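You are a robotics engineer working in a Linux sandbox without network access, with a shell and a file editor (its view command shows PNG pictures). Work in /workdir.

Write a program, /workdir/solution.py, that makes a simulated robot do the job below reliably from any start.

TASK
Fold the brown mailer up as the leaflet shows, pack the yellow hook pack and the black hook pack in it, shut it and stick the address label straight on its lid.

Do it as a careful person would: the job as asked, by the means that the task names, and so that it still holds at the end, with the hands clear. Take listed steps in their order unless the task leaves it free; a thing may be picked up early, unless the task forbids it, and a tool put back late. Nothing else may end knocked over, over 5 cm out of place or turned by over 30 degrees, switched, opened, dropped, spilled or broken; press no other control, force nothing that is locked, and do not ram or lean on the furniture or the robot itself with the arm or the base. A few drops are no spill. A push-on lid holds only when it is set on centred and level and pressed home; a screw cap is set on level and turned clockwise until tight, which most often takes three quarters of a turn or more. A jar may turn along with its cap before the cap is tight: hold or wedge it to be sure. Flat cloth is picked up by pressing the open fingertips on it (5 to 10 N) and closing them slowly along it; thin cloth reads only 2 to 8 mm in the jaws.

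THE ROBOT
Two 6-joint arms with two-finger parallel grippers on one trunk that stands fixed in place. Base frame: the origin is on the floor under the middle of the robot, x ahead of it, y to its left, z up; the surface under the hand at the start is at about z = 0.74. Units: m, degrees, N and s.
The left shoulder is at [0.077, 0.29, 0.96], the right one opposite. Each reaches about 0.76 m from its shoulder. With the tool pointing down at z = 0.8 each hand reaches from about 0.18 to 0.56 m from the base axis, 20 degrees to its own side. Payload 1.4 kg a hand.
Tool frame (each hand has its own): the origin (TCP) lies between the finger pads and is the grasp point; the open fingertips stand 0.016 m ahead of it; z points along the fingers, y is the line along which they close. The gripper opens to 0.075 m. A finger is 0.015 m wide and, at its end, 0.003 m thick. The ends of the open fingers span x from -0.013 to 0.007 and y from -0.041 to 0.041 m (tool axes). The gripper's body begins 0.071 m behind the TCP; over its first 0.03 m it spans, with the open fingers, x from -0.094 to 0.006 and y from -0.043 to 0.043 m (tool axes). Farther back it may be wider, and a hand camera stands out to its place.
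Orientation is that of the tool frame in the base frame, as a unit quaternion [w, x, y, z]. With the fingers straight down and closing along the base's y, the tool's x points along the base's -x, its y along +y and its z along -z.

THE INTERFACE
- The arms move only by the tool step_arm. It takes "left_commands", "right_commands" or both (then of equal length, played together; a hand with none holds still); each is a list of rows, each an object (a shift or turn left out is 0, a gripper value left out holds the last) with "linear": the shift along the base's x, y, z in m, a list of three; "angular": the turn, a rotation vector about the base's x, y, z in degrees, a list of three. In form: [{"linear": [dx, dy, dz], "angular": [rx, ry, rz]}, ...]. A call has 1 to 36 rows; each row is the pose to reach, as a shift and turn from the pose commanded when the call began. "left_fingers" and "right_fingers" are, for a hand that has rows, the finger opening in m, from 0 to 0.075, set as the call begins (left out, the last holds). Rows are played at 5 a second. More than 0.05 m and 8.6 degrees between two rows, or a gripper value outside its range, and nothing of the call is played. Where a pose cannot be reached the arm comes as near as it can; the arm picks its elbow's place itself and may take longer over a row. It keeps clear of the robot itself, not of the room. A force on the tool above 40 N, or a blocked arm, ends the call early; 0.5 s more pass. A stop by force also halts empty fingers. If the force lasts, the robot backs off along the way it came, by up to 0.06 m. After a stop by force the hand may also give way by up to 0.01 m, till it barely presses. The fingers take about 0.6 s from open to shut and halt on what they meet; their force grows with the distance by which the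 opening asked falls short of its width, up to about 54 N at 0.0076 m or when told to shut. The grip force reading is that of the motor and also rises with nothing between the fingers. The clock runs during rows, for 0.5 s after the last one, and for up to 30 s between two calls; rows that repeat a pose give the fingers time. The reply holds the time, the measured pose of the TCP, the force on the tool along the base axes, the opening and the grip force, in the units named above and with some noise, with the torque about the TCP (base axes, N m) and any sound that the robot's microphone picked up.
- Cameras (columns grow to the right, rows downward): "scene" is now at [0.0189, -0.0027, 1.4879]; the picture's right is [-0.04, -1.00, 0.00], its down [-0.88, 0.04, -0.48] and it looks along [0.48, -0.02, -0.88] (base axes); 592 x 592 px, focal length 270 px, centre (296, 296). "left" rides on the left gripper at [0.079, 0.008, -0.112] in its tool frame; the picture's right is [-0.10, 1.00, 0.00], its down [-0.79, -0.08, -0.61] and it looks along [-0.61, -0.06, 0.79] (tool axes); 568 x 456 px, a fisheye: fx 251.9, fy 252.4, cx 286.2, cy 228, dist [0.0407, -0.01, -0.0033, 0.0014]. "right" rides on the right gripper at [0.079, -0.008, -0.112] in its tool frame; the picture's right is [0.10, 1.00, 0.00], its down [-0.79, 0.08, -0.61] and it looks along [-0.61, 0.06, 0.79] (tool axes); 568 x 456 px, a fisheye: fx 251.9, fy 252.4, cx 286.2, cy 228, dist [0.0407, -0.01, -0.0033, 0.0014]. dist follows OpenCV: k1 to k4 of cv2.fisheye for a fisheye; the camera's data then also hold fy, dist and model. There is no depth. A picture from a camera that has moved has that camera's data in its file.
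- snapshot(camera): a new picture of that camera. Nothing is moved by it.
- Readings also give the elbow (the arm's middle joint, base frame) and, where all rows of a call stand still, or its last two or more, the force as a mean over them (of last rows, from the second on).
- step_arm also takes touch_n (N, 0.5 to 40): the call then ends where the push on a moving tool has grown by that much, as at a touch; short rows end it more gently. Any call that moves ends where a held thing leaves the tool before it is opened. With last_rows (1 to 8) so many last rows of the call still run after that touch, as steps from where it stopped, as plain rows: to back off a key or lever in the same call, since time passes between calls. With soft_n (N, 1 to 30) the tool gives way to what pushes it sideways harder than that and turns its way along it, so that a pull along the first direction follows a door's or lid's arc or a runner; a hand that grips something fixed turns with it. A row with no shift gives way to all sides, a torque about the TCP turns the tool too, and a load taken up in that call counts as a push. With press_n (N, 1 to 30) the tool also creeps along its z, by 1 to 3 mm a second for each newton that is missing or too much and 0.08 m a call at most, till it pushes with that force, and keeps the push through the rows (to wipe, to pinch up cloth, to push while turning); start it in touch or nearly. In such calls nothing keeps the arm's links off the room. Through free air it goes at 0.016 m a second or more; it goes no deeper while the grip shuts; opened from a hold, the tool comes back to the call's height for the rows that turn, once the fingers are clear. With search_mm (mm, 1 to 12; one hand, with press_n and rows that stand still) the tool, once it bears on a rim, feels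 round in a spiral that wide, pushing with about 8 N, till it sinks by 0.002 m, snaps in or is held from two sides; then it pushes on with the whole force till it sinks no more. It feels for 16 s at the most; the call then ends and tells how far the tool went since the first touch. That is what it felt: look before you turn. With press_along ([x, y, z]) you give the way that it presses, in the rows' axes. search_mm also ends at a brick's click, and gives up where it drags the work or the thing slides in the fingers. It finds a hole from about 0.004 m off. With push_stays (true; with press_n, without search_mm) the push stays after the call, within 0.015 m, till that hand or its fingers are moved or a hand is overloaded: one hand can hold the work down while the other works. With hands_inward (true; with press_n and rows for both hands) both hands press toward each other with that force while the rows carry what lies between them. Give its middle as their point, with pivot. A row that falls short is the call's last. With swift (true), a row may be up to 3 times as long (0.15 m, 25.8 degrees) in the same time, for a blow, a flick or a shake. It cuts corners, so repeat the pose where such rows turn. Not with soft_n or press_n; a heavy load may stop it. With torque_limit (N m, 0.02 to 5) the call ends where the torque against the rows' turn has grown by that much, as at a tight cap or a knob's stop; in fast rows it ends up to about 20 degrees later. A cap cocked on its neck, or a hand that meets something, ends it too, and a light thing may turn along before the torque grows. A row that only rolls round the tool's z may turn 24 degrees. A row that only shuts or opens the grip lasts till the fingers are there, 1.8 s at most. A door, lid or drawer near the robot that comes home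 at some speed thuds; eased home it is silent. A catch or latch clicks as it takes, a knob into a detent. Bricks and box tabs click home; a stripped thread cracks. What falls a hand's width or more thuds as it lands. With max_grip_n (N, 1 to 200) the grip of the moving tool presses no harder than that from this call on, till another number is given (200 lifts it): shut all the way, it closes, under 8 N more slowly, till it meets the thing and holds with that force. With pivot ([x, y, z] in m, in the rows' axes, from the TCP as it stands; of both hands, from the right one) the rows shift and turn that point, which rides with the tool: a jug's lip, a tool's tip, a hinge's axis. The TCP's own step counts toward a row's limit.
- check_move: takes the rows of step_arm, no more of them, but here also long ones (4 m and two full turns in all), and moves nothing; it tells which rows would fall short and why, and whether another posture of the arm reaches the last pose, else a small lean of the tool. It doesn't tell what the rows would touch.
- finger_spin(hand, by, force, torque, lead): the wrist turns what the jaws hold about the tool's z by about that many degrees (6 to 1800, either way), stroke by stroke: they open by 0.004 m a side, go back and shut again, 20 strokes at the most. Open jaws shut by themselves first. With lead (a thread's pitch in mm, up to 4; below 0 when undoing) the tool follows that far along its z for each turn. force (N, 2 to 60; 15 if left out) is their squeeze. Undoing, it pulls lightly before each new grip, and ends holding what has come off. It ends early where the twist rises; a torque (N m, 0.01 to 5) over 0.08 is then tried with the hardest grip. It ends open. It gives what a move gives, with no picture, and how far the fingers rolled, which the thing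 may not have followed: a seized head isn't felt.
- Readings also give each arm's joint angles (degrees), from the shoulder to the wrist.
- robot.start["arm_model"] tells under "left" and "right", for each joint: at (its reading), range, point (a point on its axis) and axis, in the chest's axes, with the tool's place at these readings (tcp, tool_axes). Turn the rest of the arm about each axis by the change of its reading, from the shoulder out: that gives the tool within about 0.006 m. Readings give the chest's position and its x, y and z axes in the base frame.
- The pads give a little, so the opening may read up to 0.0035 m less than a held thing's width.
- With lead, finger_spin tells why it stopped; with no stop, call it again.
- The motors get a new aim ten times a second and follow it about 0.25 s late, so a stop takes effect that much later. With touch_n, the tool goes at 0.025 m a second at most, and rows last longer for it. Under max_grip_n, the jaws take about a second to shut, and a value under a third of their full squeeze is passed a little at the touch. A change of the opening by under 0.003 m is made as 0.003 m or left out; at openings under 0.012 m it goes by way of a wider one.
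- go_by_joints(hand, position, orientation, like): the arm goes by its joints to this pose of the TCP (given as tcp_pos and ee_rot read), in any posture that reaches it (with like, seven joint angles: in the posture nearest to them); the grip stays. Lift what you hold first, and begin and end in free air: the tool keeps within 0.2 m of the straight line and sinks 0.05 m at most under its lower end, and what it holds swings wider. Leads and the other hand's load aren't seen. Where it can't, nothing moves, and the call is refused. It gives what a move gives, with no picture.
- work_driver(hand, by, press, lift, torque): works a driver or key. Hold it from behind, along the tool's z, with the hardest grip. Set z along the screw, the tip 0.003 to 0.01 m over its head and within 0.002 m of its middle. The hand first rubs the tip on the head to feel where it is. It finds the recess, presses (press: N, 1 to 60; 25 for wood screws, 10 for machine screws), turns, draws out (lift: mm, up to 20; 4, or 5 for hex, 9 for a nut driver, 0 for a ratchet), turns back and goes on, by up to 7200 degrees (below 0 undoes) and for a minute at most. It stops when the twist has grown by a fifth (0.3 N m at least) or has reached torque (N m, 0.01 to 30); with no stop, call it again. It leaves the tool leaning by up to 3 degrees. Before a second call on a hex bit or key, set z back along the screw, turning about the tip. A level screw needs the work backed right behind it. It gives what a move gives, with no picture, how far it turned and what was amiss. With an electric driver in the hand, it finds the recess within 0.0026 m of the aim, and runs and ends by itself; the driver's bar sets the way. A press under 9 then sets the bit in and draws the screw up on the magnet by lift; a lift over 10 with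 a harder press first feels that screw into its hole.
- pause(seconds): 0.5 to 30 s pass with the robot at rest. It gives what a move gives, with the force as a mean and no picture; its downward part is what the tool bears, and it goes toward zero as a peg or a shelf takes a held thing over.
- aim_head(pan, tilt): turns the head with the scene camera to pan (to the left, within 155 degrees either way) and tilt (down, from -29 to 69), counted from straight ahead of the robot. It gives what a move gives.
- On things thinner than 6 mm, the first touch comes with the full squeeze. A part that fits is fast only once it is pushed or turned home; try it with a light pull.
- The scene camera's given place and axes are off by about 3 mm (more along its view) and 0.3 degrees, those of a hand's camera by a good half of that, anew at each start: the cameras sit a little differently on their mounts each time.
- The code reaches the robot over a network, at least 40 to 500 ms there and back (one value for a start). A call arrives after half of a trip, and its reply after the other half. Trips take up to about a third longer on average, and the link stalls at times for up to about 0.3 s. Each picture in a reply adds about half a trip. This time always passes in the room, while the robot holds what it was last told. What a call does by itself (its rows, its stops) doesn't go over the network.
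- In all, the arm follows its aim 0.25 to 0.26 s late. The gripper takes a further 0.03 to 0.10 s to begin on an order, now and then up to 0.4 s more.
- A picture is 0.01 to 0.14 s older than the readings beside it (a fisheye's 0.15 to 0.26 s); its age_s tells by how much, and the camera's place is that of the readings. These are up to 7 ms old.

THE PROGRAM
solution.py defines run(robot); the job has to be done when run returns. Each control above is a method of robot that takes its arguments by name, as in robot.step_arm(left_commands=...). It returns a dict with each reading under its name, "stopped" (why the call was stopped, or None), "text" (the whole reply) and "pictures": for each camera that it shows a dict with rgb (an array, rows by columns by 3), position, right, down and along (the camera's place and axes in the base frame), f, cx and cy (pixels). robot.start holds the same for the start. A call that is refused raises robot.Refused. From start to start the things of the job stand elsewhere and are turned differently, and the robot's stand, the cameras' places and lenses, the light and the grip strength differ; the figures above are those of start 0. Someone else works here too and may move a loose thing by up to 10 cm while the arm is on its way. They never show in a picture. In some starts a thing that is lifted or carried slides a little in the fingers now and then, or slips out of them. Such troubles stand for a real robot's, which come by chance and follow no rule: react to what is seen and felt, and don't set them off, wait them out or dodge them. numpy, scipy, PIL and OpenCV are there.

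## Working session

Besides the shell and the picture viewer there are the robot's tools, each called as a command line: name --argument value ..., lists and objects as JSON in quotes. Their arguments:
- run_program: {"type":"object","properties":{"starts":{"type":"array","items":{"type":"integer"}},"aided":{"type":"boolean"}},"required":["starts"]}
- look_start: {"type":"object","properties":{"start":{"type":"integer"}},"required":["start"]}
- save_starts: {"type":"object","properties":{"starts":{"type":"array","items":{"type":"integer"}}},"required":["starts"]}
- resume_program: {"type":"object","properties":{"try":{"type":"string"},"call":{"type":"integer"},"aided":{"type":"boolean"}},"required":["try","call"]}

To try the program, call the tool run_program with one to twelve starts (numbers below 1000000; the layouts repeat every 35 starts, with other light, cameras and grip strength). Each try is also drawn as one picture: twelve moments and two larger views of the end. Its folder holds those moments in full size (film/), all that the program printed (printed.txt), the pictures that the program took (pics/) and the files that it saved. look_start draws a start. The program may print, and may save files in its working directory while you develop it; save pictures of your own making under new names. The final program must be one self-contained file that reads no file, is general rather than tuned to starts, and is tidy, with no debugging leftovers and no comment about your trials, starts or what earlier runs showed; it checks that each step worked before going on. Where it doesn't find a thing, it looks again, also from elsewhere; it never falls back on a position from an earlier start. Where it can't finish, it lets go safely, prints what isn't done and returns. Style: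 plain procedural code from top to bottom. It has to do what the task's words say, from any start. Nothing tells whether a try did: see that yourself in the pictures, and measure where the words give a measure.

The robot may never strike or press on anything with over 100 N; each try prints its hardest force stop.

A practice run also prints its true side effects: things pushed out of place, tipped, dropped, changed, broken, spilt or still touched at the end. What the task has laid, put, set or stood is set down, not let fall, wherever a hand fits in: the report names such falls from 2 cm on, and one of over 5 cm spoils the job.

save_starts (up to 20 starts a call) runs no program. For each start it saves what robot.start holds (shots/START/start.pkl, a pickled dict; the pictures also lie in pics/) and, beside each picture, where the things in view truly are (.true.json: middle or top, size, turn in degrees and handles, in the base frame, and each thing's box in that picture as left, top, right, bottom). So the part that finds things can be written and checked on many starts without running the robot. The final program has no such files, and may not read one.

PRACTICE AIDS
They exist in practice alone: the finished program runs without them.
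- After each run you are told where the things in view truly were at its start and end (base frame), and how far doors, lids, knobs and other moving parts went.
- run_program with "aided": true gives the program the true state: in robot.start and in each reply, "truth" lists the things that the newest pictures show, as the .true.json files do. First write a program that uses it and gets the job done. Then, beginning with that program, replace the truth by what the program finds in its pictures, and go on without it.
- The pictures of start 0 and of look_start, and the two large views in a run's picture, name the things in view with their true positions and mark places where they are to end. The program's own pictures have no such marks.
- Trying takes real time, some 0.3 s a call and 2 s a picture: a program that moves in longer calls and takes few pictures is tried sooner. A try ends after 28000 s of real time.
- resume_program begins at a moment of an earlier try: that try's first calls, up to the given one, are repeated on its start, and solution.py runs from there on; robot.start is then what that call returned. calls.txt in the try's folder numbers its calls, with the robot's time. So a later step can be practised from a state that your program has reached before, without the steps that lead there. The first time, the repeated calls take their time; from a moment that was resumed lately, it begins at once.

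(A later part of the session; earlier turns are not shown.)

```bash
cd /workdir; ls; wc -l src/*; cat src/i_walls.py
```

```text
dev
pics
runs
shots
solution.py
src
src_old
start0
  176 src/a_base.py
  208 src/b_motion.py
  181 src/c_camera.py
   95 src/d_blank.py
  182 src/e_setup.py
   80 src/f_model.py
   90 src/g_things.py
  246 src/h_fold.py
  117 src/i_walls.py
   46 src/j_packs.py
   67 src/k_lid.py
   62 src/l_label.py
   77 src/m_job.py
 1627 total


# ---------------------------------------------------------------- the ears and the side walls

def hold_front_wall(hand):
    """Pinches the front wall, stands it upright and holds the mailer down by it."""
    at_angle = lambda a: slanted(hand, on_arc("front", a, 0.032, -0.042 * SIDE[hand]), 35, 90 - a, 90)
    angle = np.clip(S["angles"]["front"], 66, 88)
    pinch(hand, at_angle(angle), 0.06 if angle < 75 else 0.04, 0.1, back=0.05)
    move({hand: [(at_angle((angle + 88) / 2), (0, 0, -3)), (at_angle(88), (0, 0, -5)), (at_angle(88), (0, 0, -8))]}, speed=0.08)
    S["hold"], S["angles"]["front"] = (hand, at_angle(88), 8), 88


def fold_back_ear(hand):
    s, name = SIDE[hand], hand + " back ear"
    high, low, radius = -s * 0.088, -s * 0.073, 0.042
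    hop(hand, slanted(hand, on_arc(name, -28, 0.072, high, 0.012), 38, 22), width=0)
    work(hand, [slanted(hand, on_arc(name, -28, radius, high, 0.012), 38, 22)])
    bend(hand, name, radius, [(-18, high, 38, 24, 0), (5, high, 40, 28, -5), (30, high, 42, 36, -15), (60, (high + low) / 2, 38, 42, -20), (90, low, 35, 44, -20),
                              (115, low, 33, 42, 20), (135, low, 30, 28, 75), (158, low, 35, 24, 90)], rest=4)
    work(hand, [S["aim"][hand], slanted(hand, on_arc(name, 120, 0.055, low - s * 0.02, 0.005), 35, 30, 90),
                slanted(hand, (-0.01, s * 0.09, 0.085), 40, 20, 90)])
    S["angles"][name] = 85


def fold_front_ear(hand):
    s, name = SIDE[hand], hand + " front ear"
    along, radius, start = s * 0.1, 0.04, min(S["angles"][name], 60) - 18
    hop(hand, slanted(hand, on_arc(name, start, radius, along, 0.0045), 50, 15, 90), width=0)
    bend(hand, name, radius, [(angle, along, lean, pitch, 90) for angle, lean, pitch in (
        (start, 50, 15), (75, 50, 15), (100, 50, 0), (125, 45, -10), (152, 40, -10))], rest=4)
    work(hand, [slanted(hand, on_arc(name, 110, 0.045, along, 0.005), 45, 0, 90), slanted(hand, (-0.01, s * 0.1, 0.09), 45, 10, 90)])
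    S["angles"][name] = 85


def right_back_wall():
    """Brings the back wall upright again; its crease is slack toward the back."""
    go("left", behind_lid(60, 0.084, 10, 0.15), 0)
    push_lid([(60, 0.084, 10), (78, 0.082, 5), (98, 0.08, 0)], 3)
    leave_lid(72)


def roll_side(hand):
    """Lifts a side flap, rolls it over the ears and pinches it together, so that its tabs come to their slots."""
    s = SIDE[hand]
    holder, held, force = S["hold"]

    def step(outer, top, inner, radius, u, push, lean, pitch, width=0.0):
        panel = placings({hand + " outer": outer, hand + " top": top, hand + " inner": inner})[hand + " inner"]
        point = apply(panel, (u, s * (0.1561 + radius), -0.0025))
        return slanted(hand, point, lean, pitch, finger=-width / 2), push * along_box(panel[:3, 2])

    pitch = easiest(hand, lambda pitch: [slanted(hand, (-0.03, s * 0.235, 0.007), 35, pitch)], (30, 35, 25, 20, 15))
    under = lambda v: slanted(hand, (-0.03, s * v, 0.007), 35, pitch)
    hop(hand, raised(under(0.235), 0.02), width=0)
    edge = S["box"] @ pose(p=(0, -s * 0.088, 0))
    move({holder: [(held, (0, 0, -2)), edge @ pose(rx(s * 11)) @ inv(edge) @ held]}, speed=0.08, rest=1)
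    move({hand: [raised(under(0.215), 0.008), under(0.19)]}, speed=0.1)
    hinge = S["box"] @ crease_frame("front")
    upright = hinge @ pose(ry(-3)) @ inv(hinge) @ held
    move({holder: [held, (upright, (0, 0, -force))]}, speed=0.08)
    S["hold"] = holder, upright, force
    S["angles"].update({hand + " outer": 11, hand + " top": 8, hand + " inner": 7})
    track()
    work(hand, [step(15, 2, 2, 0.038, -0.028, 0.2, 42, pitch), step(35, 8, 6, 0.038, -0.025, 0.4, 55, min(pitch, 30)),
                step(50, 11, 9, 0.04, -0.02, 0.5, 62, 25)], speed=0.08)
    work(hand, [step(*way, 25, 0.06) for way in (
        (60, 14, 11, 0.04, -0.015, 0.6, 62), (75, 18, 14, 0.04, -0.015, 0.6, 62), (90, 22, 18, 0.04, -0.015, 0.8, 60),
        (90, 35, 30, 0.04, -0.015, 1, 45), (90, 50, 40, 0.038, -0.015, 1.2, 34))],
        speed=0.07, fingers={hand: 0.06})
    work(hand, [step(90, 68, 55, 0.033, 0, 1.7, 21, 35, 0.046)], speed=0.05, fingers={hand: 0.046})
    work(hand, [step(90, 80, 72, 0.038, 0.015, 1, 6, 46, 0.028)], speed=0.05, fingers={hand: 0.028})
    astride = lambda v=0.085, z=0.024: slanted(hand, (0.036, s * v, z), 0, 52)
    work(hand, [astride(0.078)], speed=0.05)
    work(hand, [astride()], speed=0.05, fingers={hand: 0.01}, rest=3)
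    thickness = opening(hand)
    for z, push in ((0.02, 2), (0.017, 4), (0.017, 8)):
        work(hand, [(astride(z=z), (0, 0, -push))], rest=2)
        log(angles_text(), tool(hand)[2, 3])
        if S["clicks"]:
            break
    work(hand, [astride()])
    grip({hand: 0.035}, 3)
    work(hand, [backed(astride(), 0.03), raised(backed(astride(), 0.03), 0.06)])
    S["angles"].update({hand + " outer": 90, hand + " top": 85, hand + " inner": 95, "back": 88})
    require(0.007 < thickness < 0.016, f"the {hand} side wall did not roll over")


def press_side(hand):
    """Presses on top of a rolled side wall till its tabs click home."""
    on_top = lambda lean: slanted(hand, (0, SIDE[hand] * 0.082, 0.0655), lean, 0, 90)
    T = on_top(easiest(hand, lambda lean: [raised(on_top(lean), 0.045)], (8, 15, 22, 30)))
    hop(hand, raised(T, 0.02), 0.11, 0.05)
    move({hand: T}, speed=0.06)
    for force in (12, 17):
        move({hand: [(T, (0, 0, -force))]}, rest=2)
        if S["clicks"]:
            break
    move({hand: [T, raised(T, 0.05)]})
    require(S["clicks"], f"the tabs of the {hand} side wall did not click home")


def fold_side(hand):
    holder, S["clicks"] = other(hand), 0
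    hold_front_wall(holder)
    track("back")
    fold_back_ear(hand)
    fold_front_ear(hand)
    if hand == "left":
        right_back_wall()
    roll_side(hand)
    release()
    step_aside(*HANDS)
    track()
    press_side(hand)
    step_aside(hand)
    track()
```

```bash
cd /workdir; cat src/h_fold.py; cat src/b_motion.py
```

```text
# ---------------------------------------------------------------- working on the mailer

def slanted(hand, tip, lean, pitch=0, roll=0, finger=0.0):
    """The pose of a hand that leans out to its own side and points forward by pitch, with its fingertips at tip in the
    mailer's frame. Its camera faces the front at roll 0 and its own side at roll 90. With open jaws, finger leads from
    their middle to the fingertip meant: above 0 the outer one at roll 0, the rear one at roll 90."""
    s = SIDE[hand]
    R = ry(-pitch) @ rx(-s * lean) @ rz(-s * roll)
    return S["box"] @ hand_pose(tip, R @ (0, 0, -1), R @ (-1, 0, 0), TIP + vec(0, s * finger, 0))


def easiest(hand, poses_for, choices):
    """The first of the choices whose poses the arm reaches with ease; else the one that comes nearest to that."""
    return max(choices, key=lambda choice: min(8, *(ease(hand, T) for T in poses_for(choice))))


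def along_box(v):
    return S["box"][:3, :3] @ np.asarray(v, float)


def outward(name, angle):
    return along_box(crease_frame(name, angle)[:3, 0])


def tangent(name, angle):
    return along_box(crease_frame(name, angle)[:3, 2])


def hold(hand, u, v, lean, pitch=0, roll=0, force=23, width=0):
    """Presses the mailer onto the table with the fingertips, with this force or as hard as the soft wrist allows."""
    T = slanted(hand, (u, v, CARD), lean, pitch, roll)
    q = motor_joints(hand, T)[0]
    force *= min(1, 22 / angle_between(arm_frames(hand, q)[4], arm_frames(hand, q + wind_up(hand, q, vec(0, 0, -force)))[4]))
    hop(hand, raised(T, 0.025), width=width)
    move({hand: [T, (T, (0, 0, -force))]}, speed=0.08)
    S["hold"] = hand, T, force


def let_go(height):
    hand, T, _ = S.pop("hold")
    move({hand: [T, raised(T, height)]}, speed=0.12)


def release(width=0.03, back=0.06):
    """Opens the holding hand and draws it back along its fingers."""
    hand, T, _ = S.pop("hold")
    move({hand: T})
    grip({hand: width}, 2)
    move({hand: backed(T, back)})


def work(hand, steps, **options):
    """Moves a hand through poses and forces, while the holding hand pushes the other way."""
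    steps = [step if isinstance(step, tuple) else (step, np.zeros(3)) for step in steps]
    paths = {hand: steps}
    if "hold" in S:
        holder, T, force = S["hold"]
        twist = lambda U, push: np.cross(apply(U, TIP) - apply(T, TIP), push)[2] / STIFFNESS[5]
        paths[holder] = [(hand_pose(apply(T, TIP), *(rz(-twist(U, push)) @ T[:3, [2, 0]]).T), vec(-0.7 * push[0], -0.7 * push[1], -force))
                         for U, push in steps]
    move(paths, **options)


def insist(hand, limit, rest):
    """Pushes harder, up to a limit, till the fingertips are where they are aimed."""
    for _ in range(2):
        q = motor_joints(hand, S["aim"][hand])[0]
        tip = lambda force: apply(arm_frames(hand, q + wind_up(hand, q, force))[4], TIP)
        give = np.stack([tip(0.1 * axis) - tip(np.zeros(3)) for axis in np.eye(3)], 1) / 0.1
        push = S["push"][hand] + np.linalg.solve(give, apply(S["aim"][hand], TIP) - apply(tool(hand), TIP))
        work(hand, [(S["aim"][hand], push * min(1, limit / np.linalg.norm(push)))], rest=rest)


def spring(name, angle):
    """The moment (N m) with which a crease resists at this angle."""
    length = np.ptp(apply(UNCREASE[name], PANELS[name][2])[:, 1])
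    return 0.014 * length * np.clip(angle - S["angles"][name], 0, 8 + 0.39 * max(angle, 0))


def bend(hand, name, radius, way, rest=0):
    """Pushes a panel round its crease with the shut fingertips.
    way: rows of the angle, the place along the crease, and the hand's lean, pitch and roll."""
    way = np.array(way, float)
    legs = [np.linspace(a, b, 1 + max(1, int(abs(b[0] - a[0]) / 12)))[1:] for a, b in zip(way, way[1:])]
    work(hand, [(slanted(hand, on_arc(name, angle, radius, along, 0.0045), *attitude), spring(name, angle) / radius * tangent(name, angle))
                for angle, along, *attitude in np.vstack([way[:1]] + legs)], speed=0.07, rest=rest)


def step_aside(*hands):
    """Takes the hands out to their sides, from where they do not hide the mailer."""
    ways = {}
    for hand in hands:
        up = at_least(S["aim"][hand], 0.09)
        ways[hand] = [up] + swing(hand, up, slanted(hand, (0, SIDE[hand] * 0.21, 0.13), 15, 15, 45))
    move(ways, speed=0.22)
    for hand in hands:
        renew_command(hand)


# ---------------------------------------------------------------- the front and the back wall

def flick(hand, name):
    """Pushes a fingertip against a flat ear's edge and drags the edge up, so that it stays a little up.
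    Gives how much higher than thought the fingertip felt the table."""
    edge = lambda a, r=0.053: slanted(hand, on_arc(name, a, r, SIDE[hand] * 0.08, 0.0015), 8, finger=0.03)
    beside = edge(0, 0.06)
    hop(hand, raised(beside, 0.03), width=0.06)
    move({hand: [raised(beside, 0.008), beside, (beside, (0, 0, -3))]}, speed=0.06, rest=1)
    level = tool(hand)[2, 3] - beside[2, 3]
    start, down, inward = raised(beside, level), vec(0, 0, -1.5), -5 * outward(name, 0)
    work(hand, [raised(start, 0.002), start, (start, down), (raised(edge(0), level), down + inward)], speed=0.02, rest=2)
    work(hand, [(raised(edge(0), level), inward)], rest=2)
    work(hand, [(raised(edge(a), level), 1.2 * tangent(name, a) - 5 * outward(name, a)) for a in (8, 16, 24, 32)], speed=0.03, rest=8)
    work(hand, [raised(edge(32), level), raised(edge(32, 0.065), level)], speed=0.08)
    return level


def lift_front_wall(hand):
    """Gets under a front ear, pinches it and lifts the front wall off the table by it."""
    s, name = SIDE[hand], hand + " front ear"
    hold(other(hand), -0.015, s * -0.02, 40, -8)
    level = flick(hand, name)
    under = lambda a, r, u, lean, width: raised(slanted(hand, on_arc(name, a, r, s * u, 0.0015), lean, finger=width / 2), level)
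    work(hand, [raised(under(0, 0.066, 0.082, 25, 0.03), 0.015)], fingers={hand: 0.03})
    work(hand, [raised(under(0, r, 0.082, 30, 0.03), 0.0015) for r in (0.064, 0.045)], speed=0.04)
    work(hand, [under(20, 0.04, 0.085, 38, 0.03), under(35, 0.032, 0.088, 42, 0.03), under(48, 0.026, 0.09, 42, 0.018)], speed=0.05)
    pinched = under(48, 0.026, 0.09, 42, 0.003)
    work(hand, [pinched], fingers={hand: 0}, rest=3)
    require(opening(hand) > 0.001, "the front ear was not caught")
    turned = lambda a: S["box"] @ crease_frame("front", a) @ inv(S["box"] @ crease_frame("front")) @ pinched
    work(hand, [(turned(a), vec(0, 0, 2.5)) for a in (5, 15, 30, 40)], speed=0.05, rest=8)
    work(hand, [turned(20)])
    work(hand, [turned(20)], fingers={hand: 0.02}, rest=2)
    work(hand, [backed(turned(20), 0.06)])
    let_go(0.06)
    S["angles"].update({"front": 19, name: 25})
    step_aside(*HANDS)
    track("front")
    require(S["angles"]["front"] > 10, "the front wall did not stay off the table")


def raise_front_wall(hand):
    """Pushes the lifted front wall up by its edge, with the front finger, and on past upright."""
    along, start, width = -SIDE[hand] * 0.03, S["angles"]["front"], 0.05
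    hold(other(hand), 0.048, SIDE[hand] * -0.04, 40)
    finger_at = lambda point, lean=25, pitch=8: slanted(hand, point, lean, pitch, 90, -width / 2)
    at_edge = lambda a, out=0.0: backed(finger_at(on_arc("front", a, 0.061, along, 0.0015) - (out, 0, 0)), -0.011)
    on_face = lambda a, radius, behind: finger_at(on_arc("front", a, radius, along, behind), 30)
    hop(hand, raised(at_edge(start, 0.012), 0.04), width=width)
    work(hand, [at_edge(start, 0.012), at_edge(start, 0.002)]
         + [(at_edge(a), along_box(4 * ry(-min(30, 90 - a))[:, 0])) for a in np.linspace(start + 2, 70, 4)], speed=0.06)
    work(hand, [(on_face(a, 0.049, 0.0015), spring("front", a) / 0.049 * tangent("front", a)) for a in (85, 98, 112)], speed=0.07, rest=10)
    work(hand, [on_face(80, 0.05, 0.002), on_face(50, 0.055, 0.003), raised(on_face(50, 0.055, 0.003), 0.05)])
    let_go(0.09)
    S["angles"]["front"] = 59
    step_aside(*HANDS)
    track("front")
    require(S["angles"]["front"] > 42, "the front wall did not stay up")


def pinch(hand, T, width, over, back=0.055):
    """Comes along the fingers to pose T and shuts the jaws on the card there."""
    hop(hand, backed(T, back), over, width)
    move({hand: T}, speed=0.1)
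    grip({hand: 0})
    require(opening(hand) > 0.001, f"the {hand} hand did not catch the card")


def on_wing(back, lid, fold):
    """The pose, in the mailer's frame, of the left jaws on the lid's wing: at these slopes of the back wall and the lid,
    and this fold of the wing."""
    return placings({"back": back, "lid": lid - back, "left wing": fold})["left wing"] @ hand_pose((0.168, 0.09, 0.0015), (-0.06, -1, 0))


def lift_lid(place):
    """Lifts the blank by its front wall and trails it to a place, takes the wing of the lid that is then off the table,
    sets the blank down and pulls the lid up."""
    hand, holder = "left", "right"
    angle = max(S["angles"]["front"], 66)
    grasp = inv(S["box"]) @ slanted(holder, on_arc("front", angle, 0.032, 0.03), 30, 90 - angle, 90)
    drooping = pose(ry(19), (-0.003, 0, -0.023)) @ on_wing(4, 10, 22)
    aloft = easiest(hand, lambda T: [T @ drooping], [place @ pose(rz(yaw) @ rx(15), (0, -0.02, 0.1)) for yaw in (0, 7, 14, 21)])
    pinch(holder, S["box"] @ grasp, 0.06, 0.1)
    hop(hand, backed(aloft @ drooping, 0.07), 0.1, 0.066)
    move({holder: [raised(S["box"] @ grasp, 0.03), aloft @ grasp]}, speed=0.1, rest=2)
    move({hand: aloft @ drooping}, speed=0.1)
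    grip({hand: 0})
    caught = opening(hand) > 0.001
    S["box"] = place
    move({holder: [raised(place @ grasp, 0.04), place @ grasp],
          hand: [raised(place @ on_wing(12, 12, 24), 0.025), place @ on_wing(24, 24, 26)]}, speed=0.08)
    require(caught, "the lid's wing was not caught")
    S["hold"] = holder, place @ grasp, 0
    release(0.05, 0.045)
    hold(holder, -0.02, 0, 15, 20, 90, force=15)
    S["angles"].update({"back": 22, "lid": 2, "left wing": 26})
    track()
    bent = lambda a: np.sign(a) * min(abs(a), 8 + 0.37 * abs(a))
    work(hand, [(S["box"] @ on_wing(back, lid, fold), (0.057 * bent(back) - 0.049 * bent(lid - back)) * tangent("back", back))
                for back, lid, fold in ((24, 24, 26), (42, 39, 26), (60, 54, 23), (80, 70, 20), (100, 86, 18))], speed=0.07, rest=3)
    work(hand, [S["box"] @ on_wing(75, 70, 15), S["box"] @ on_wing(52, 52, 12)], speed=0.07)
    work(hand, [S["aim"][hand]], fingers={hand: 0.03}, rest=2)
    work(hand, [backed(S["aim"][hand], 0.06)])
    let_go(0.09)
    S["angles"].update({"back": 46, "lid": 0, "left wing": 10})
    step_aside(*HANDS)
    track("back", also={"back": 0})
    require(S["angles"]["back"] > 30, "the lid did not stay up")


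def behind_lid(angle, radius, pitch, v=0.058):
    """The pose of the shut left fingers that come from the side behind the lid, at this angle of the back wall."""
    return slanted("left", on_arc("back", angle, radius, v, 0.0065), np.interp(angle, (122, 160), (62, 32)), pitch)


def push_lid(way, rest=0):
    """Pushes the back wall round its crease by the lid. way: rows of the angle, the radius and the hand's pitch."""
    work("left", [(behind_lid(angle, radius, pitch), spring("back", angle) / radius * tangent("back", angle))
                  for angle, radius, pitch in way], speed=0.08, rest=rest)


def leave_lid(*angles):
    """Lets the back wall spring back through these angles and takes the fingers out to the side."""
    work("left", [behind_lid(angle, 0.084, max(0, 70 - angle)) for angle in angles]
         + [behind_lid(angles[-1], 0.084, max(0, 70 - angles[-1]), 0.15)], speed=0.1)


def raise_back_wall():
    """Bends the back wall far over, by the lid, so that it comes to rest about upright."""
    start = min(S["angles"]["back"] - 12, 60)
    hold("right", -0.012, -0.14, 45, 0, 90, force=17, width=0.07)
    go("left", behind_lid(start, 0.084, 20, 0.15), 0)
    push_lid([(start, 0.084, 20), (70, 0.082, 8), (90, 0.08, 0), (105, 0.08, 0), (122, 0.078, 5)], 1)
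    rest, S["angles"]["back"] = S["angles"]["back"], 118
    track()
    S["angles"]["back"] = rest
    push_lid([(122, 0.078, 5), (137, 0.078, 10), (150, 0.076, 15), (168, 0.074, 15)], 2)
    insist("left", 12, rest=3)
    leave_lid(150, 135, 120, 100, 76)
    let_go(0.09)
    S["angles"].update({"back": 88, "left back ear": -18, "right back ear": -18})
    step_aside(*HANDS)
    track("front", "back")
    require(S["angles"]["back"] > 64, "the back wall did not stay up")

# ---------------------------------------------------------------- moving

FRICTION = vec(0.2, 0.68, 0.38, 0.33, 0.34, 0.36)
STIFFNESS = np.radians([80, 80, 80, 10, 10, 10]) / 1.17
TIP = vec(0.0015, 0, 0.016)
PLATE = (0.162, 0.856)


def small(x):
    return pose(turn(x[:3]), np.asarray(x[3:6]) / 1000)


def true_pose(hand, q, error=None):
    """Where the tool really is at the read joint angles q, by the arm's calibration."""
    x = S["error"][hand] if error is None else error
    foot = pose(p=(0.06, 0.3 * SIDE[hand], 0.96))
    sag = np.zeros(6)
    frames = arm_frames(hand, q)
    weight = np.cross(frames[3][:3, 2], [0, 0, 1])
    sag[3], sag[4] = x[18] * weight @ frames[2][:3, 1], x[19] * SIDE[hand] * weight @ frames[2][:3, 0]
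    return foot @ small(x[6:12]) @ inv(foot) @ arm_frames(hand, q + x[:6] + sag)[4] @ small(x[12:18])


def motor_joints(hand, T):
    """The joint readings at which the tool really is at T, and their margin to the limits."""
    M = T
    for _ in range(3):
        q, margin = joints_for(hand, M)
        now = true_pose(hand, q)
        M = arm_frames(hand, q)[4]
        M = pose(T[:3, :3] @ now[:3, :3].T @ M[:3, :3], M[:3, 3] + T[:3, 3] - now[:3, 3])
    return joints_for(hand, M)


def wind_up(hand, q, force):
    """How far (degrees) the soft joints must be aimed past q for the fingertips to push with this force."""
    if not np.any(force):
        return np.zeros(6)
    tips = [apply(arm_frames(hand, q + step)[4], TIP) for step in np.vstack([np.zeros(6), 0.01 * np.eye(6)])]
    return (tips[1:] - tips[0]) @ force / np.radians(0.01) / STIFFNESS


def tool(hand):
    """The tool's pose. A part of the joints' give under a push does not show in their readings."""
    q = joints_for(hand, read_pose(S["reply"], hand))[0]
    return true_pose(hand, q - 0.145 * wind_up(hand, q, S["push"][hand]))


def opening(hand):
    return S["reply"][hand + "_gripper_width"]


def begin(robot):
    S.update(robot=robot, reply=robot.start, clicks=0, error={h: np.zeros(20) for h in HANDS}, sights={h: [] for h in HANDS})
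    S["command"], S["obstacles"] = {h: read_pose(robot.start, h) for h in HANDS}, np.zeros((0, 3))
    S["aim"] = dict(S["command"])
    S["lag"], S["doubt"] = {h: np.zeros(6) for h in HANDS}, dict.fromkeys(HANDS, 0)
    S["push"] = {h: np.zeros(3) for h in HANDS}
    S["gain"], S["head error"] = {c: np.ones(3, np.float32) for c in robot.start["pictures"]}, np.eye(4)
    S["mount"] = {h: inv(S["command"][h]) @ camera_pose(robot.start["pictures"][h]) for h in HANDS}


def play(commands, **options):
    """Sends motor poses, row by row, and keeps track of what is commanded. A call is taken up again where it ended
    only because card came free of both fingers, or because a row fell a little short."""
    while all(commands.values()):
        commands = thin_out(commands)
        rows = {hand + "_commands": [{"linear": (T[:3, 3] - S["command"][hand][:3, 3]).tolist(),
                                      "angular": rotvec(T[:3, :3] @ S["command"][hand][:3, :3].T).tolist()} for T in poses[:36]]
                for hand, poses in commands.items()}
        reply = S["reply"] = S["robot"].step_arm(**rows, **options)
        S["clicks"] += reply["text"].count("click")
        stopped, short = reply["stopped"], re.search(r"(left|right) hand out of reach.*?row (\d+).*?short by ([\d.]+)", reply["text"])
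        came_free = re.search(r"row (\d+).*held thing", stopped or "")
        played = int(came_free[1]) - 1 if came_free else int(short[2]) if short else 36
        for hand, poses in commands.items():
            S["command"][hand] = read_pose(reply, hand) if stopped else poses[:played][-1]
        if short and not stopped:
            S["doubt"][short[1]] += float(short[3]) + 0.0005
        if (stopped and not came_free) or (short and S["doubt"][short[1]] > 0.015):
            for hand in commands:
                S["aim"][hand], S["lag"][hand], S["push"][hand] = tool(hand), np.zeros(6), np.zeros(3)
            raise Failed(f"a move was cut short: {stopped or 'the pose is out of reach'}")
        commands = {hand: poses[played:] for hand, poses in commands.items()}


def renew_command(hand):
    """After rows that fell short the robot's commanded pose is not known exactly: sets it anew, in free air."""
    if S["doubt"][hand]:
        T = S["command"][hand]
        S["reply"] = S["robot"].go_by_joints(
            hand=hand, position=T[:3, 3].tolist(), orientation=np.roll(Rotation.from_matrix(T[:3, :3]).as_quat(), 1).tolist(),
            like=S["reply"][hand + "_joint angles"])
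        S["doubt"][hand] = 0


def move(paths, speed=0.15, fingers=None, rest=0, **options):
    """Moves one or both tools in step through their ways: lists of poses, or of (pose, force to push with)."""
    ways = {}
    for hand, path in paths.items():
        steps = [step if isinstance(step, tuple) else (step, np.zeros(3)) for step in (path if isinstance(path, list) else [path])]
        ways[hand] = [(S["aim"][hand], S["push"][hand])] + [(T, np.asarray(force, float)) for T, force in steps]
    legs = max(len(way) for way in ways.values())
    ways = {h: way + [way[-1]] * (legs - len(way)) for h, way in ways.items()}
    spin = min(36, 15 + 200 * speed)
    times = [0]
    for i in range(legs - 1):
        times.append(times[-1] + 1e-4 + max(max(
            distance(way[i][0], way[i + 1][0]) / speed, angle_between(way[i][0], way[i + 1][0]) / spin,
            np.linalg.norm((way[i + 1][1] - way[i][1]) * [3, 3, 1]) / 20) for way in ways.values()))
    marks = [0]
    for b in times[1:]:
        if b - marks[-1] >= 0.15 or b == times[-1]:
            marks += list(np.linspace(marks[-1], b, 1 + int(np.ceil((b - marks[-1]) / 0.2)))[1:])
    rows = {h: [] for h in ways}
    for hand, way in ways.items():
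        before = motor_joints(hand, way[0][0])[0]
        for f in np.interp(marks[1:], times, range(legs)):
            i = min(int(f), legs - 2)
            (A, a), (B, b) = way[i:i + 2]
            q, margin = motor_joints(hand, between(A, B, f - i))
            require(margin > -8, f"the {hand} arm cannot reach its pose")
            S["lag"][hand] = np.clip(S["lag"][hand] + 4 * (q - before), -FRICTION, FRICTION)
            before = q
            q = q + S["lag"][hand] + wind_up(hand, q, a + (f - i) * (b - a))
            rows[hand].append(arm_frames(hand, np.clip(q, LIMITS[:, 0] + 1, LIMITS[:, 1] - 1))[4])
        rows[hand] += [rows[hand][-1]] * rest
    for hand, way in ways.items():
        S["aim"][hand], S["push"][hand] = way[-1]
    play(rows, **{h + "_fingers": w for h, w in (fingers or {}).items()}, **options)


def swing(hand, A, B):
    """A way from pose A to pose B through free air that the joints can follow: a list of poses."""
    straight = [between(A, B, f) for f in np.linspace(0, 1, 9)[1:]]
    a, b = motor_joints(hand, A)[0], motor_joints(hand, B)[0]
    if all(motor_joints(hand, T)[1] > 0 for T in straight[:-1]) and abs(a[5] - b[5]) < 150:
        return straight
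    way = [true_pose(hand, a + f * (b - a)) for f in np.linspace(0, 1, 9)[1:-1]]
    return [shifted(T, [0, 0, max(0, U[2, 3] - T[2, 3])]) for T, U in zip(way, straight)] + [B]


def thin_out(rows):
    """Puts in rows where a step would be longer than the robot takes."""
    out = {h: [S["command"][h]] for h in rows}
    for i in range(len(next(iter(rows.values())))):
        n = 1 + int(max(max(distance(r[i], out[h][-1]) / 0.048, angle_between(r[i], out[h][-1]) / 8.4) for h, r in rows.items()))
        for h, r in rows.items():
            out[h] += [between(out[h][-1], r[i], k / n) for k in range(1, n + 1)]
    return {h: r[1:] for h, r in out.items()}


def settle(*hands, within=0.001):
    """Takes out what friction has left between aim and place."""
    for _ in range(2):
        rows = {}
        for hand in hands:
            if distance(tool(hand), S["aim"][hand]) > within:
                aim = motor_joints(hand, S["aim"][hand])[0]
                now = joints_for(hand, read_pose(S["reply"], hand))[0]
                lead = joints_for(hand, S["command"][hand])[0] - now
                off = aim - now
                lead = np.where(np.abs(off) < 0.08, lead, np.where(lead * off > 0, lead, 0.7 * FRICTION * np.sign(off)))
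                S["lag"][hand] = np.clip(lead, -1.6 * FRICTION, 1.6 * FRICTION)
                q = np.clip(aim + S["lag"][hand], LIMITS[:, 0] + 1, LIMITS[:, 1] - 1)
                rows[hand] = [arm_frames(hand, q)[4]] * 2
        if not rows:
            return
        play(rows)


def grip(widths, rows=4, **options):
    play({h: [S["command"][h]] * rows for h in widths}, **{h + "_fingers": w for h, w in widths.items()}, **options)


def hand_pose(tip, pointing=(0, 0, -1), camera_side=(-1, 0, 0), point=TIP):
    """The tool pose that puts a point of the tool at tip, fingers along pointing, hand camera to camera_side."""
    R = facing(pointing, camera_side)
    return pose(R, np.asarray(tip, float) - R @ point)


def go(hand, T, width=None):
    """Takes a hand through free air to a pose."""
    move({hand: swing(hand, S["aim"][hand], T)}, speed=0.22, fingers=None if width is None else {hand: width})


def at_least(T, height):
    """The pose, raised if need be till the fingertips are this high above the table."""
    return raised(T, max(0, TABLE + height - apply(T, TIP)[2]))


def hop(hand, T, over=0.085, width=None):
    """Takes a hand to a pose by way of a height above the table."""
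    start = at_least(S["aim"][hand], over)
    move({hand: [start] + swing(hand, start, at_least(T, over)) + [T]}, speed=0.22, fingers=None if width is None else {hand: width})


def park(*hands):
    """Raises the hands out of the scene camera's view of the table."""
    ways = {}
    for hand in hands:
        s = SIDE[hand]
        turned = pose(rz(s * max(0, 1.3 * s * yaw_of(S["table"]))), (0.06, s * 0.3, 0))
        ways[hand] = swing(hand, S["aim"][hand], turned @ pose(ry(-55) @ DOWN, (0.24, s * 0.02, 1.19)))
    move(ways, speed=0.22)
    for hand in hands:
        renew_command(hand)
```

```bash
cd /workdir; cat src/a_base.py src/f_model.py src/m_job.py; cat dev/build.py dev/lg.sh
```

```text
import math
import re

import cv2
import numpy as np
from scipy.optimize import least_squares, minimize
from scipy.spatial.transform import Rotation

HANDS = ("left", "right")
SIDE = {"left": 1.0, "right": -1.0}
TABLE = 0.74
S = {}


class Failed(Exception):
    """A step that could not be done."""


def require(condition, trouble):
    if not condition:
        raise Failed(trouble)


def other(hand):
    return "left" if hand == "right" else "right"


# ---------------------------------------------------------------- poses

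def vec(*a):
    return np.array(a, float)


def unit(v):
    return np.asarray(v, float) / np.linalg.norm(v)


def turn(rotvec_deg):
    return cv2.Rodrigues(np.radians(np.array(rotvec_deg, float)))[0]


def rx(a):
    c, s = math.cos(math.radians(a)), math.sin(math.radians(a))
    return np.array([[1, 0, 0], [0, c, -s], [0, s, c]])


def ry(a):
    c, s = math.cos(math.radians(a)), math.sin(math.radians(a))
    return np.array([[c, 0, s], [0, 1, 0], [-s, 0, c]])


def rz(a):
    c, s = math.cos(math.radians(a)), math.sin(math.radians(a))
    return np.array([[c, -s, 0], [s, c, 0], [0, 0, 1]])


def rotvec(R):
    return Rotation.from_matrix(R).as_rotvec(degrees=True)


def pose(R=np.eye(3), p=(0, 0, 0)):
    T = np.eye(4)
    T[:3, :3], T[:3, 3] = R, p
    return T


def inv(T):
    return pose(T[:3, :3].T, -T[:3, :3].T @ T[:3, 3])


def apply(T, points):
    return np.asarray(points, float) @ T[:3, :3].T + T[:3, 3]


def shifted(T, d):
    return pose(T[:3, :3], T[:3, 3] + d)


def raised(T, height):
    return shifted(T, (0, 0, height))


def backed(T, length):
    return shifted(T, -length * T[:3, 2])


def nudged(T, x):
    """A pose on the table, moved by x: millimetres along its x and y, and degrees about its z."""
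    return T @ pose(rz(x[2]), (x[0] / 1000, x[1] / 1000, 0))


def on_table(x, y, yaw):
    return pose(rz(yaw), (x, y, TABLE))


def yaw_of(T):
    return np.degrees(np.arctan2(T[1, 0], T[0, 0]))


def distance(A, B):
    return np.linalg.norm(A[:3, 3] - B[:3, 3])


def angle_between(A, B):
    return np.linalg.norm(rotvec(B[:3, :3] @ A[:3, :3].T))


def between(A, B, f):
    return pose(turn(f * rotvec(B[:3, :3] @ A[:3, :3].T)) @ A[:3, :3], A[:3, 3] + f * (B[:3, 3] - A[:3, 3]))


def facing(pointing, side):
    """The rotation with its z along pointing and its x toward side."""
    z = unit(pointing)
    x = unit(np.asarray(side, float) - z * (z @ np.asarray(side, float)))
    return np.stack([x, np.cross(z, x), z], 1)


DOWN = ry(180)

# ---------------------------------------------------------------- the arms' geometry

LIMITS = np.array([[-148, 173], [-88, 118], [2, 175], [-88, 88], [2, 178], [-118, 118]], float)
UPPER, FORE, FORE_BEND = 0.264, np.hypot(0.245, 0.06), np.degrees(np.arctan2(0.06, 0.245))
WRIST = 0.074
WRIST_TO_TCP = vec(0.044, 0, 0.1663)


def arm_frames(hand, q):
    """Frames of the upper arm, forearm, wrist link, wrist centre and tool at the joint angles q."""
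    s = SIDE[hand]
    shoulder = pose(rz(-s * q[0]), (0.06, 0.3 * s, 0.96)) @ pose(ry(q[1]), (0.02, 0, 0))
    elbow = shoulder @ pose(ry(q[2] - 90), (0, 0, UPPER))
    link = elbow @ pose(ry(q[3] - 90), (0.245, 0, 0.06))
    wrist = link @ pose(rx(s * (q[4] - 90)), (0, 0, -WRIST))
    tool = wrist @ pose(rz(s * q[5]) @ DOWN) @ pose(p=WRIST_TO_TCP)
    return shoulder, elbow, link, wrist, tool


def joints_for(hand, T):
    """Joint angles for a tool pose, and how far (degrees) they keep from their limits; below 0: out of reach."""
    s = SIDE[hand]
    centre = T[:3, 3] - T[:3, :3] @ WRIST_TO_TCP - vec(0.06, 0.3 * s, 0.96)
    heading = np.degrees(np.arctan2(centre[1], centre[0]))
    R = rz(-heading) @ T[:3, :3] @ DOWN.T
    pitch = np.degrees(np.arctan2(R[0, 2], R[2, 2]))
    lean = np.degrees(np.arcsin(np.clip(-R[1, 2], -1, 1)))
    roll = np.degrees(np.arctan2(R[1, 0], R[1, 1]))
    x = np.hypot(centre[0], centre[1]) - 0.02 + WRIST * np.sin(np.radians(pitch))
    z = centre[2] + WRIST * np.cos(np.radians(pitch))
    cosine = (x * x + z * z - UPPER ** 2 - FORE ** 2) / (2 * UPPER * FORE)
    bend = np.arccos(np.clip(cosine, -1, 1))
    q2 = np.degrees(np.arctan2(x, z) - np.arctan2(FORE * np.sin(bend), UPPER + FORE * np.cos(bend)))
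    q3 = np.degrees(bend) + FORE_BEND
    q = vec(-s * heading, q2, q3, pitch + 180 - q2 - q3, 90 + s * lean, s * roll)
    margin = min(np.min(q - LIMITS[:, 0]), np.min(LIMITS[:, 1] - q), np.degrees(bend) - 12 - 100 * max(0, cosine - 1))
    return q, margin


def arm_balls(hand, q):
    """Centres and radii of balls that enclose an arm and its hand."""
    shoulder, elbow, link, wrist, tool = arm_frames(hand, q)
    upper = [apply(shoulder, (0, 0, z)) for z in (0, 0.07, 0.13, 0.2, UPPER)]
    fore = [apply(elbow, (x, 0, 0.06)) for x in (0.06, 0.11, 0.16, 0.2, 0.245)]
    housing = apply(link, [(0, 0, 0), (0, 0, -WRIST), (0.055, 0, -WRIST), (0.055, 0, -0.03)])
    gripper = apply(tool, [(-0.044, 0, -0.125), (-0.044, 0, -0.085), (0.08, 0, -0.112), (0.035, 0, -0.12), (-0.04, 0, -0.04), (0, 0, -0.01)])
    return np.vstack(upper + fore + [housing, gripper]), np.r_[[0.06] * 5, [0.05] * 5, [0.04] * 4, 0.06, 0.06, 0.03, 0.03, 0.05, 0.04]


def read_pose(reply, hand):
    return pose(Rotation.from_quat(np.roll(reply[hand + "_ee_rot"], -1)).as_matrix(), reply[hand + "_tcp_pos"])


def read_joints(reply, hand):
    return np.delete(np.array(reply[hand + "_joint angles"], float), 2)



# ---------------------------------------------------------------- the mailer's panels

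def make_panels():
    """For each panel: its parent, its crease (x out along the flat panel, z up) and its corners in the flat blank."""
    panels = {}

    def add(name, parent, origin, heading, outline):
        crease = pose(rz(heading), (origin[0] / 1000, origin[1] / 1000, CARD / 2))
        panels[name] = parent, crease, np.array([(x / 1000, y / 1000, z) for x, y in outline for z in (0, CARD)])

    def both(half):
        return half + [(x, -y) for x, y in half[::-1]]

    add("floor", None, (0, 0), 0, both([(-56.5, 88), (56.5, 88)]))
    add("front", "floor", (-56.5, 0), 180, both([(-117.5, 85), (-56.5, 85)]))
    add("back", "floor", (56.5, 0), 0, both([(56.5, 85), (117.5, 85)]))
    add("lid", "back", (117.5, 0), 0, both([(117.5, 77), (227.5, 77)]))
    add("flap", "lid", (227.5, 0), 0, both([(227.5, 73), (267, 73), (278, 69), (282, 58)]))
    ear = [(60, 85), (60, 138), (101, 138), (116, 116), (116, 85)]
    for hand, s in SIDE.items():
        for name, parent, y, outline in (
                ("front ear", "front", 85, [(-x, y) for x, y in ear]), ("back ear", "back", 85, ear),
                ("wing", "lid", 77, [(119, 77), (119, 83), (130, 102), (145, 114), (168, 128), (201, 128), (219.5, 77)]),
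                ("outer", "floor", 88.2, [(-57.5, 88.2), (-57.5, 149.3), (57.5, 149.3), (57.5, 88.2)]),
                ("top", hand + " outer", 149.3, [(-52.5, 149.3), (-52.5, 156.1), (52.5, 156.1), (52.5, 149.3)]),
                ("inner", hand + " top", 156.1, [(-52.5, 156.1), (-49.5, 216), (49.5, 216), (52.5, 156.1)])):
            add(f"{hand} {name}", parent, (0, s * y), s * 90, [(x, s * y) for x, y in outline])
    return panels


PANELS = make_panels()
UNCREASE = {name: inv(crease) for name, (_, crease, _) in PANELS.items()}


def placings(changes=None):
    """For each panel the transform from the flat blank to the folded mailer, with these changes to the known angles."""
    angles, out = {**S["angles"], **(changes or {})}, {None: np.eye(4)}
    for name, (parent, crease, _) in PANELS.items():
        out[name] = out[parent] @ crease @ pose(ry(-angles[name])) @ UNCREASE[name] if angles[name] else out[parent]
    return out


def crease_frame(name, angle=0.0):
    """The frame of a panel at this angle, in the mailer's frame: x from its crease outward, z the way it folds."""
    return placings()[PANELS[name][0]] @ PANELS[name][1] @ pose(ry(-angle))


def on_arc(name, angle, radius, along=0.0, behind=0.0):
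    """The point, in the mailer's frame, that lies behind a panel's middle plane when its crease is at this angle."""
    return apply(crease_frame(name, angle), (radius, along, -behind))


def track(*names, also=None):
    """Measures anew where the mailer stands, and the angles of the named creases, which may also be these others."""
    picture = look("scene")

    def solids_of(x):
        box, placed = nudged(S["box"], x), placings({n: S["angles"][n] + a for n, a in zip(names, x[3:])})
        return [apply(box @ placed[n], corners) for n, (_, _, corners) in PANELS.items()]

    for _ in range(3):
        starts = [0] + [np.r_[0, 0, 0, [also[n] - S["angles"][n] if n in also else 0 for n in names]]] * 1 if also else [0]
        points = np.vstack([solid for start in starts for solid in solids_of(np.zeros(3 + len(names)) + start)])
        centre = (points.min(0) + points.max(0)) / 2
        radius = np.linalg.norm(points - centre, axis=1).max() + 0.05
        x, agreement = fit_solids([picture], card_vote, centre, radius, solids_of, vec(10, 10, 4, *[12] * len(names)), starts)
        S["box"] = nudged(S["box"], x)
        S["angles"].update({n: S["angles"][n] + a for n, a in zip(names, x[3:])})
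        if np.hypot(x[0], x[1]) < 25 and agreement > 0.7:
            break
    return agreement


def find_mailer():
    """Finds the mailer again after a step has failed, also where it has been moved."""
    if "box" in S:
        park(*HANDS)
        track("front", "back", "lid")


# ---------------------------------------------------------------- the job

def keep_trying(step, *args):
    """Does a step; where it fails, clears the hands, finds the mailer again and starts the step anew."""
    for tries_left in (3, 2, 1, 0):
        try:
            return step(*args)
        except (Failed, S["robot"].Refused) as trouble:
            if not tries_left:
                raise Failed(str(trouble))
            print(f"Trying again: {trouble}.")
            clear_hands()
            find_mailer()


def clear_hands():
    """Sets down a pack that is carried, lets go of the mailer and takes both hands up."""
    S.pop("hold", None)
    for hand in HANDS:
        for _ in range(3):
            try:
                if hand == "left" and "carried" in S and opening(hand) > 0.04:
                    hop(hand, raised(S["carried"], 0.004), 0.1)
                S.pop("carried", None)
                move({hand: S["aim"][hand]})
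                grip({hand: min(0.075, opening(hand) + 0.02)}, max_grip_n=200)
                clear = backed(S["aim"][hand], 0.05)
                if clear[2, 3] < TABLE + 0.3 and joints_for(hand, clear)[1] > 0:
                    move({hand: clear})
                move({hand: at_least(S["aim"][hand], 0.1)})
                park(hand)
                break
            except (Failed, S["robot"].Refused) as trouble:
                print(f"While clearing the {hand} hand: {trouble}.")


def fold_front_wall():
    if S["angles"]["front"] < 10:
        make_ready()
        lift_front_wall(S["ear hand"])
    if S["angles"]["front"] < 42:
        raise_front_wall(S["ear hand"])


def fold_back_wall():
    fold_front_wall()
    if S["angles"]["back"] < 32:
        lift_lid(choose_place(FOLDING_POSES, FEET)[0])
    raise_back_wall()


def fold_left_wing():
    fold_wing("left")
    release(0.04)


def fold_right_wing_and_flap():
    fold_wing("right")
    fold_flap()


def run(robot):
    steps = [("survey the table", survey), ("fold the front wall", fold_front_wall), ("fold the back wall", fold_back_wall),
             ("fold the left side", fold_side, "left"), ("fold the right side", fold_side, "right"),
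             ("pack the yellow hook pack", put_in_pack, "yellow"), ("pack the black hook pack", put_in_pack, "black"),
             ("fold the left wing", fold_left_wing), ("fold the right wing and the flap", fold_right_wing_and_flap),
             ("shut the lid", shut_lid), ("stick the label on", stick_label)]
    begin(robot)
    try:
        while steps:
            keep_trying(*steps[0][1:])
            steps.pop(0)
    except Failed as trouble:
        print(f"Giving up: {trouble}. Not done: {', '.join(step[0] for step in steps)}.")
        clear_hands()
import sys,glob,pickle,base64,zlib
# build.py [final] [ck=FILE] [until=STAGE] [tries=N] [x=dev/extra.py]
o=dict(a.split('=') if '=' in a else (a,1) for a in sys.argv[1:])
src=''.join(open(f).read() for f in sorted(glob.glob('/workdir/src/[a-y]_*.py')))
if 'final' not in o:
    st=''
    if 'ck' in o:
        f,=glob.glob(o['ck']); raw=open(f,'rb').read(); st=base64.b64encode(zlib.compress(raw)).decode(); print('resume at call',*pickle.loads(raw)[:2])
    src+=open('/workdir/dev/harness.py').read()+f"\n_STATE={st!r}\n_UNTIL={o.get('until')!r}\n_TRIES={int(o.get('tries',9))}\n"+(open(o['x']).read() if 'x' in o else '')
open('/workdir/solution.py','w').write(src); compile(src,'s','exec')
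#!/bin/bash
# lg.sh RUN FROM [N] [WIDTH] : log lines from the first match of FROM; the second hand is dropped where it only holds
sed -n "/$2/,\$p" /workdir/runs/$1/log.txt | grep -v "PIC\|calibrate_arm\|park\|step_aside\|let_go" | sed 's/fold_[a-z_]*>//; s/; the commanded pose.*//' | python3 -c "
import sys,re
last={}
for l in sys.stdin:
    m=re.findall(r' ([LR])(\([^)]*\))(d\([^)]*\)F\([^)]*\)w[\d.]+)',l)
    for h,a,r in m:
        if len(m)==2 and h in last and max(abs(x-y) for x,y in zip(eval(a),last[h]))<2 and '!!' not in l: l=l.replace(' '+h+a+r,'')
        last[h]=eval(a)
    print(l.rstrip())
" | head -${3:-40} | cut -c1-${4:-210}
```

```bash
cd /workdir; ls runs | tail -20; ls runs/077_start0 runs/077_start0/film; tail -30 runs/077_start0/printed.txt | cut -c1-260
```

```text
065_start2
065_start21
065_start24
065_start31
065_start4
065_start9
066_start21
067_start0
067_start16
067_start21
068_start0
069_start0
070_start0
071_start0
072_start0
073_start0
074_start0
075_start0
076_start0
077_start0
runs/077_start0:
calls.txt
ck_077_fold_back_wall.pkl
ck_110_fold_side_left.pkl
film
film.png
log.txt
pics
printed.txt
solution.py
st_091.pkl
st_098.pkl
st_103.pkl
st_110.pkl
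st_115.pkl
st_130.pkl
st_147.pkl
st_153.pkl

runs/077_start0/film:
00_178s.png
01_190s.png
02_201s.png
03_218s.png
04_235s.png
05_235s.png
06_254s.png
07_263s.png
08_293s.png
09_317s.png
10_329s.png
11_339s.png
[152] fold_side_left B=83 Lid=1 T=1 lfe=90 lbe=90 lo=90 lt=80 li=99 lw=13 rw=-1
Failed('the tabs of the left side wall did not click home')
calls 153 t=338 B=83 Lid=1 T=1 lfe=90 lbe=90 lo=90 lt=80 li=99 lw=13 rw=-1
```

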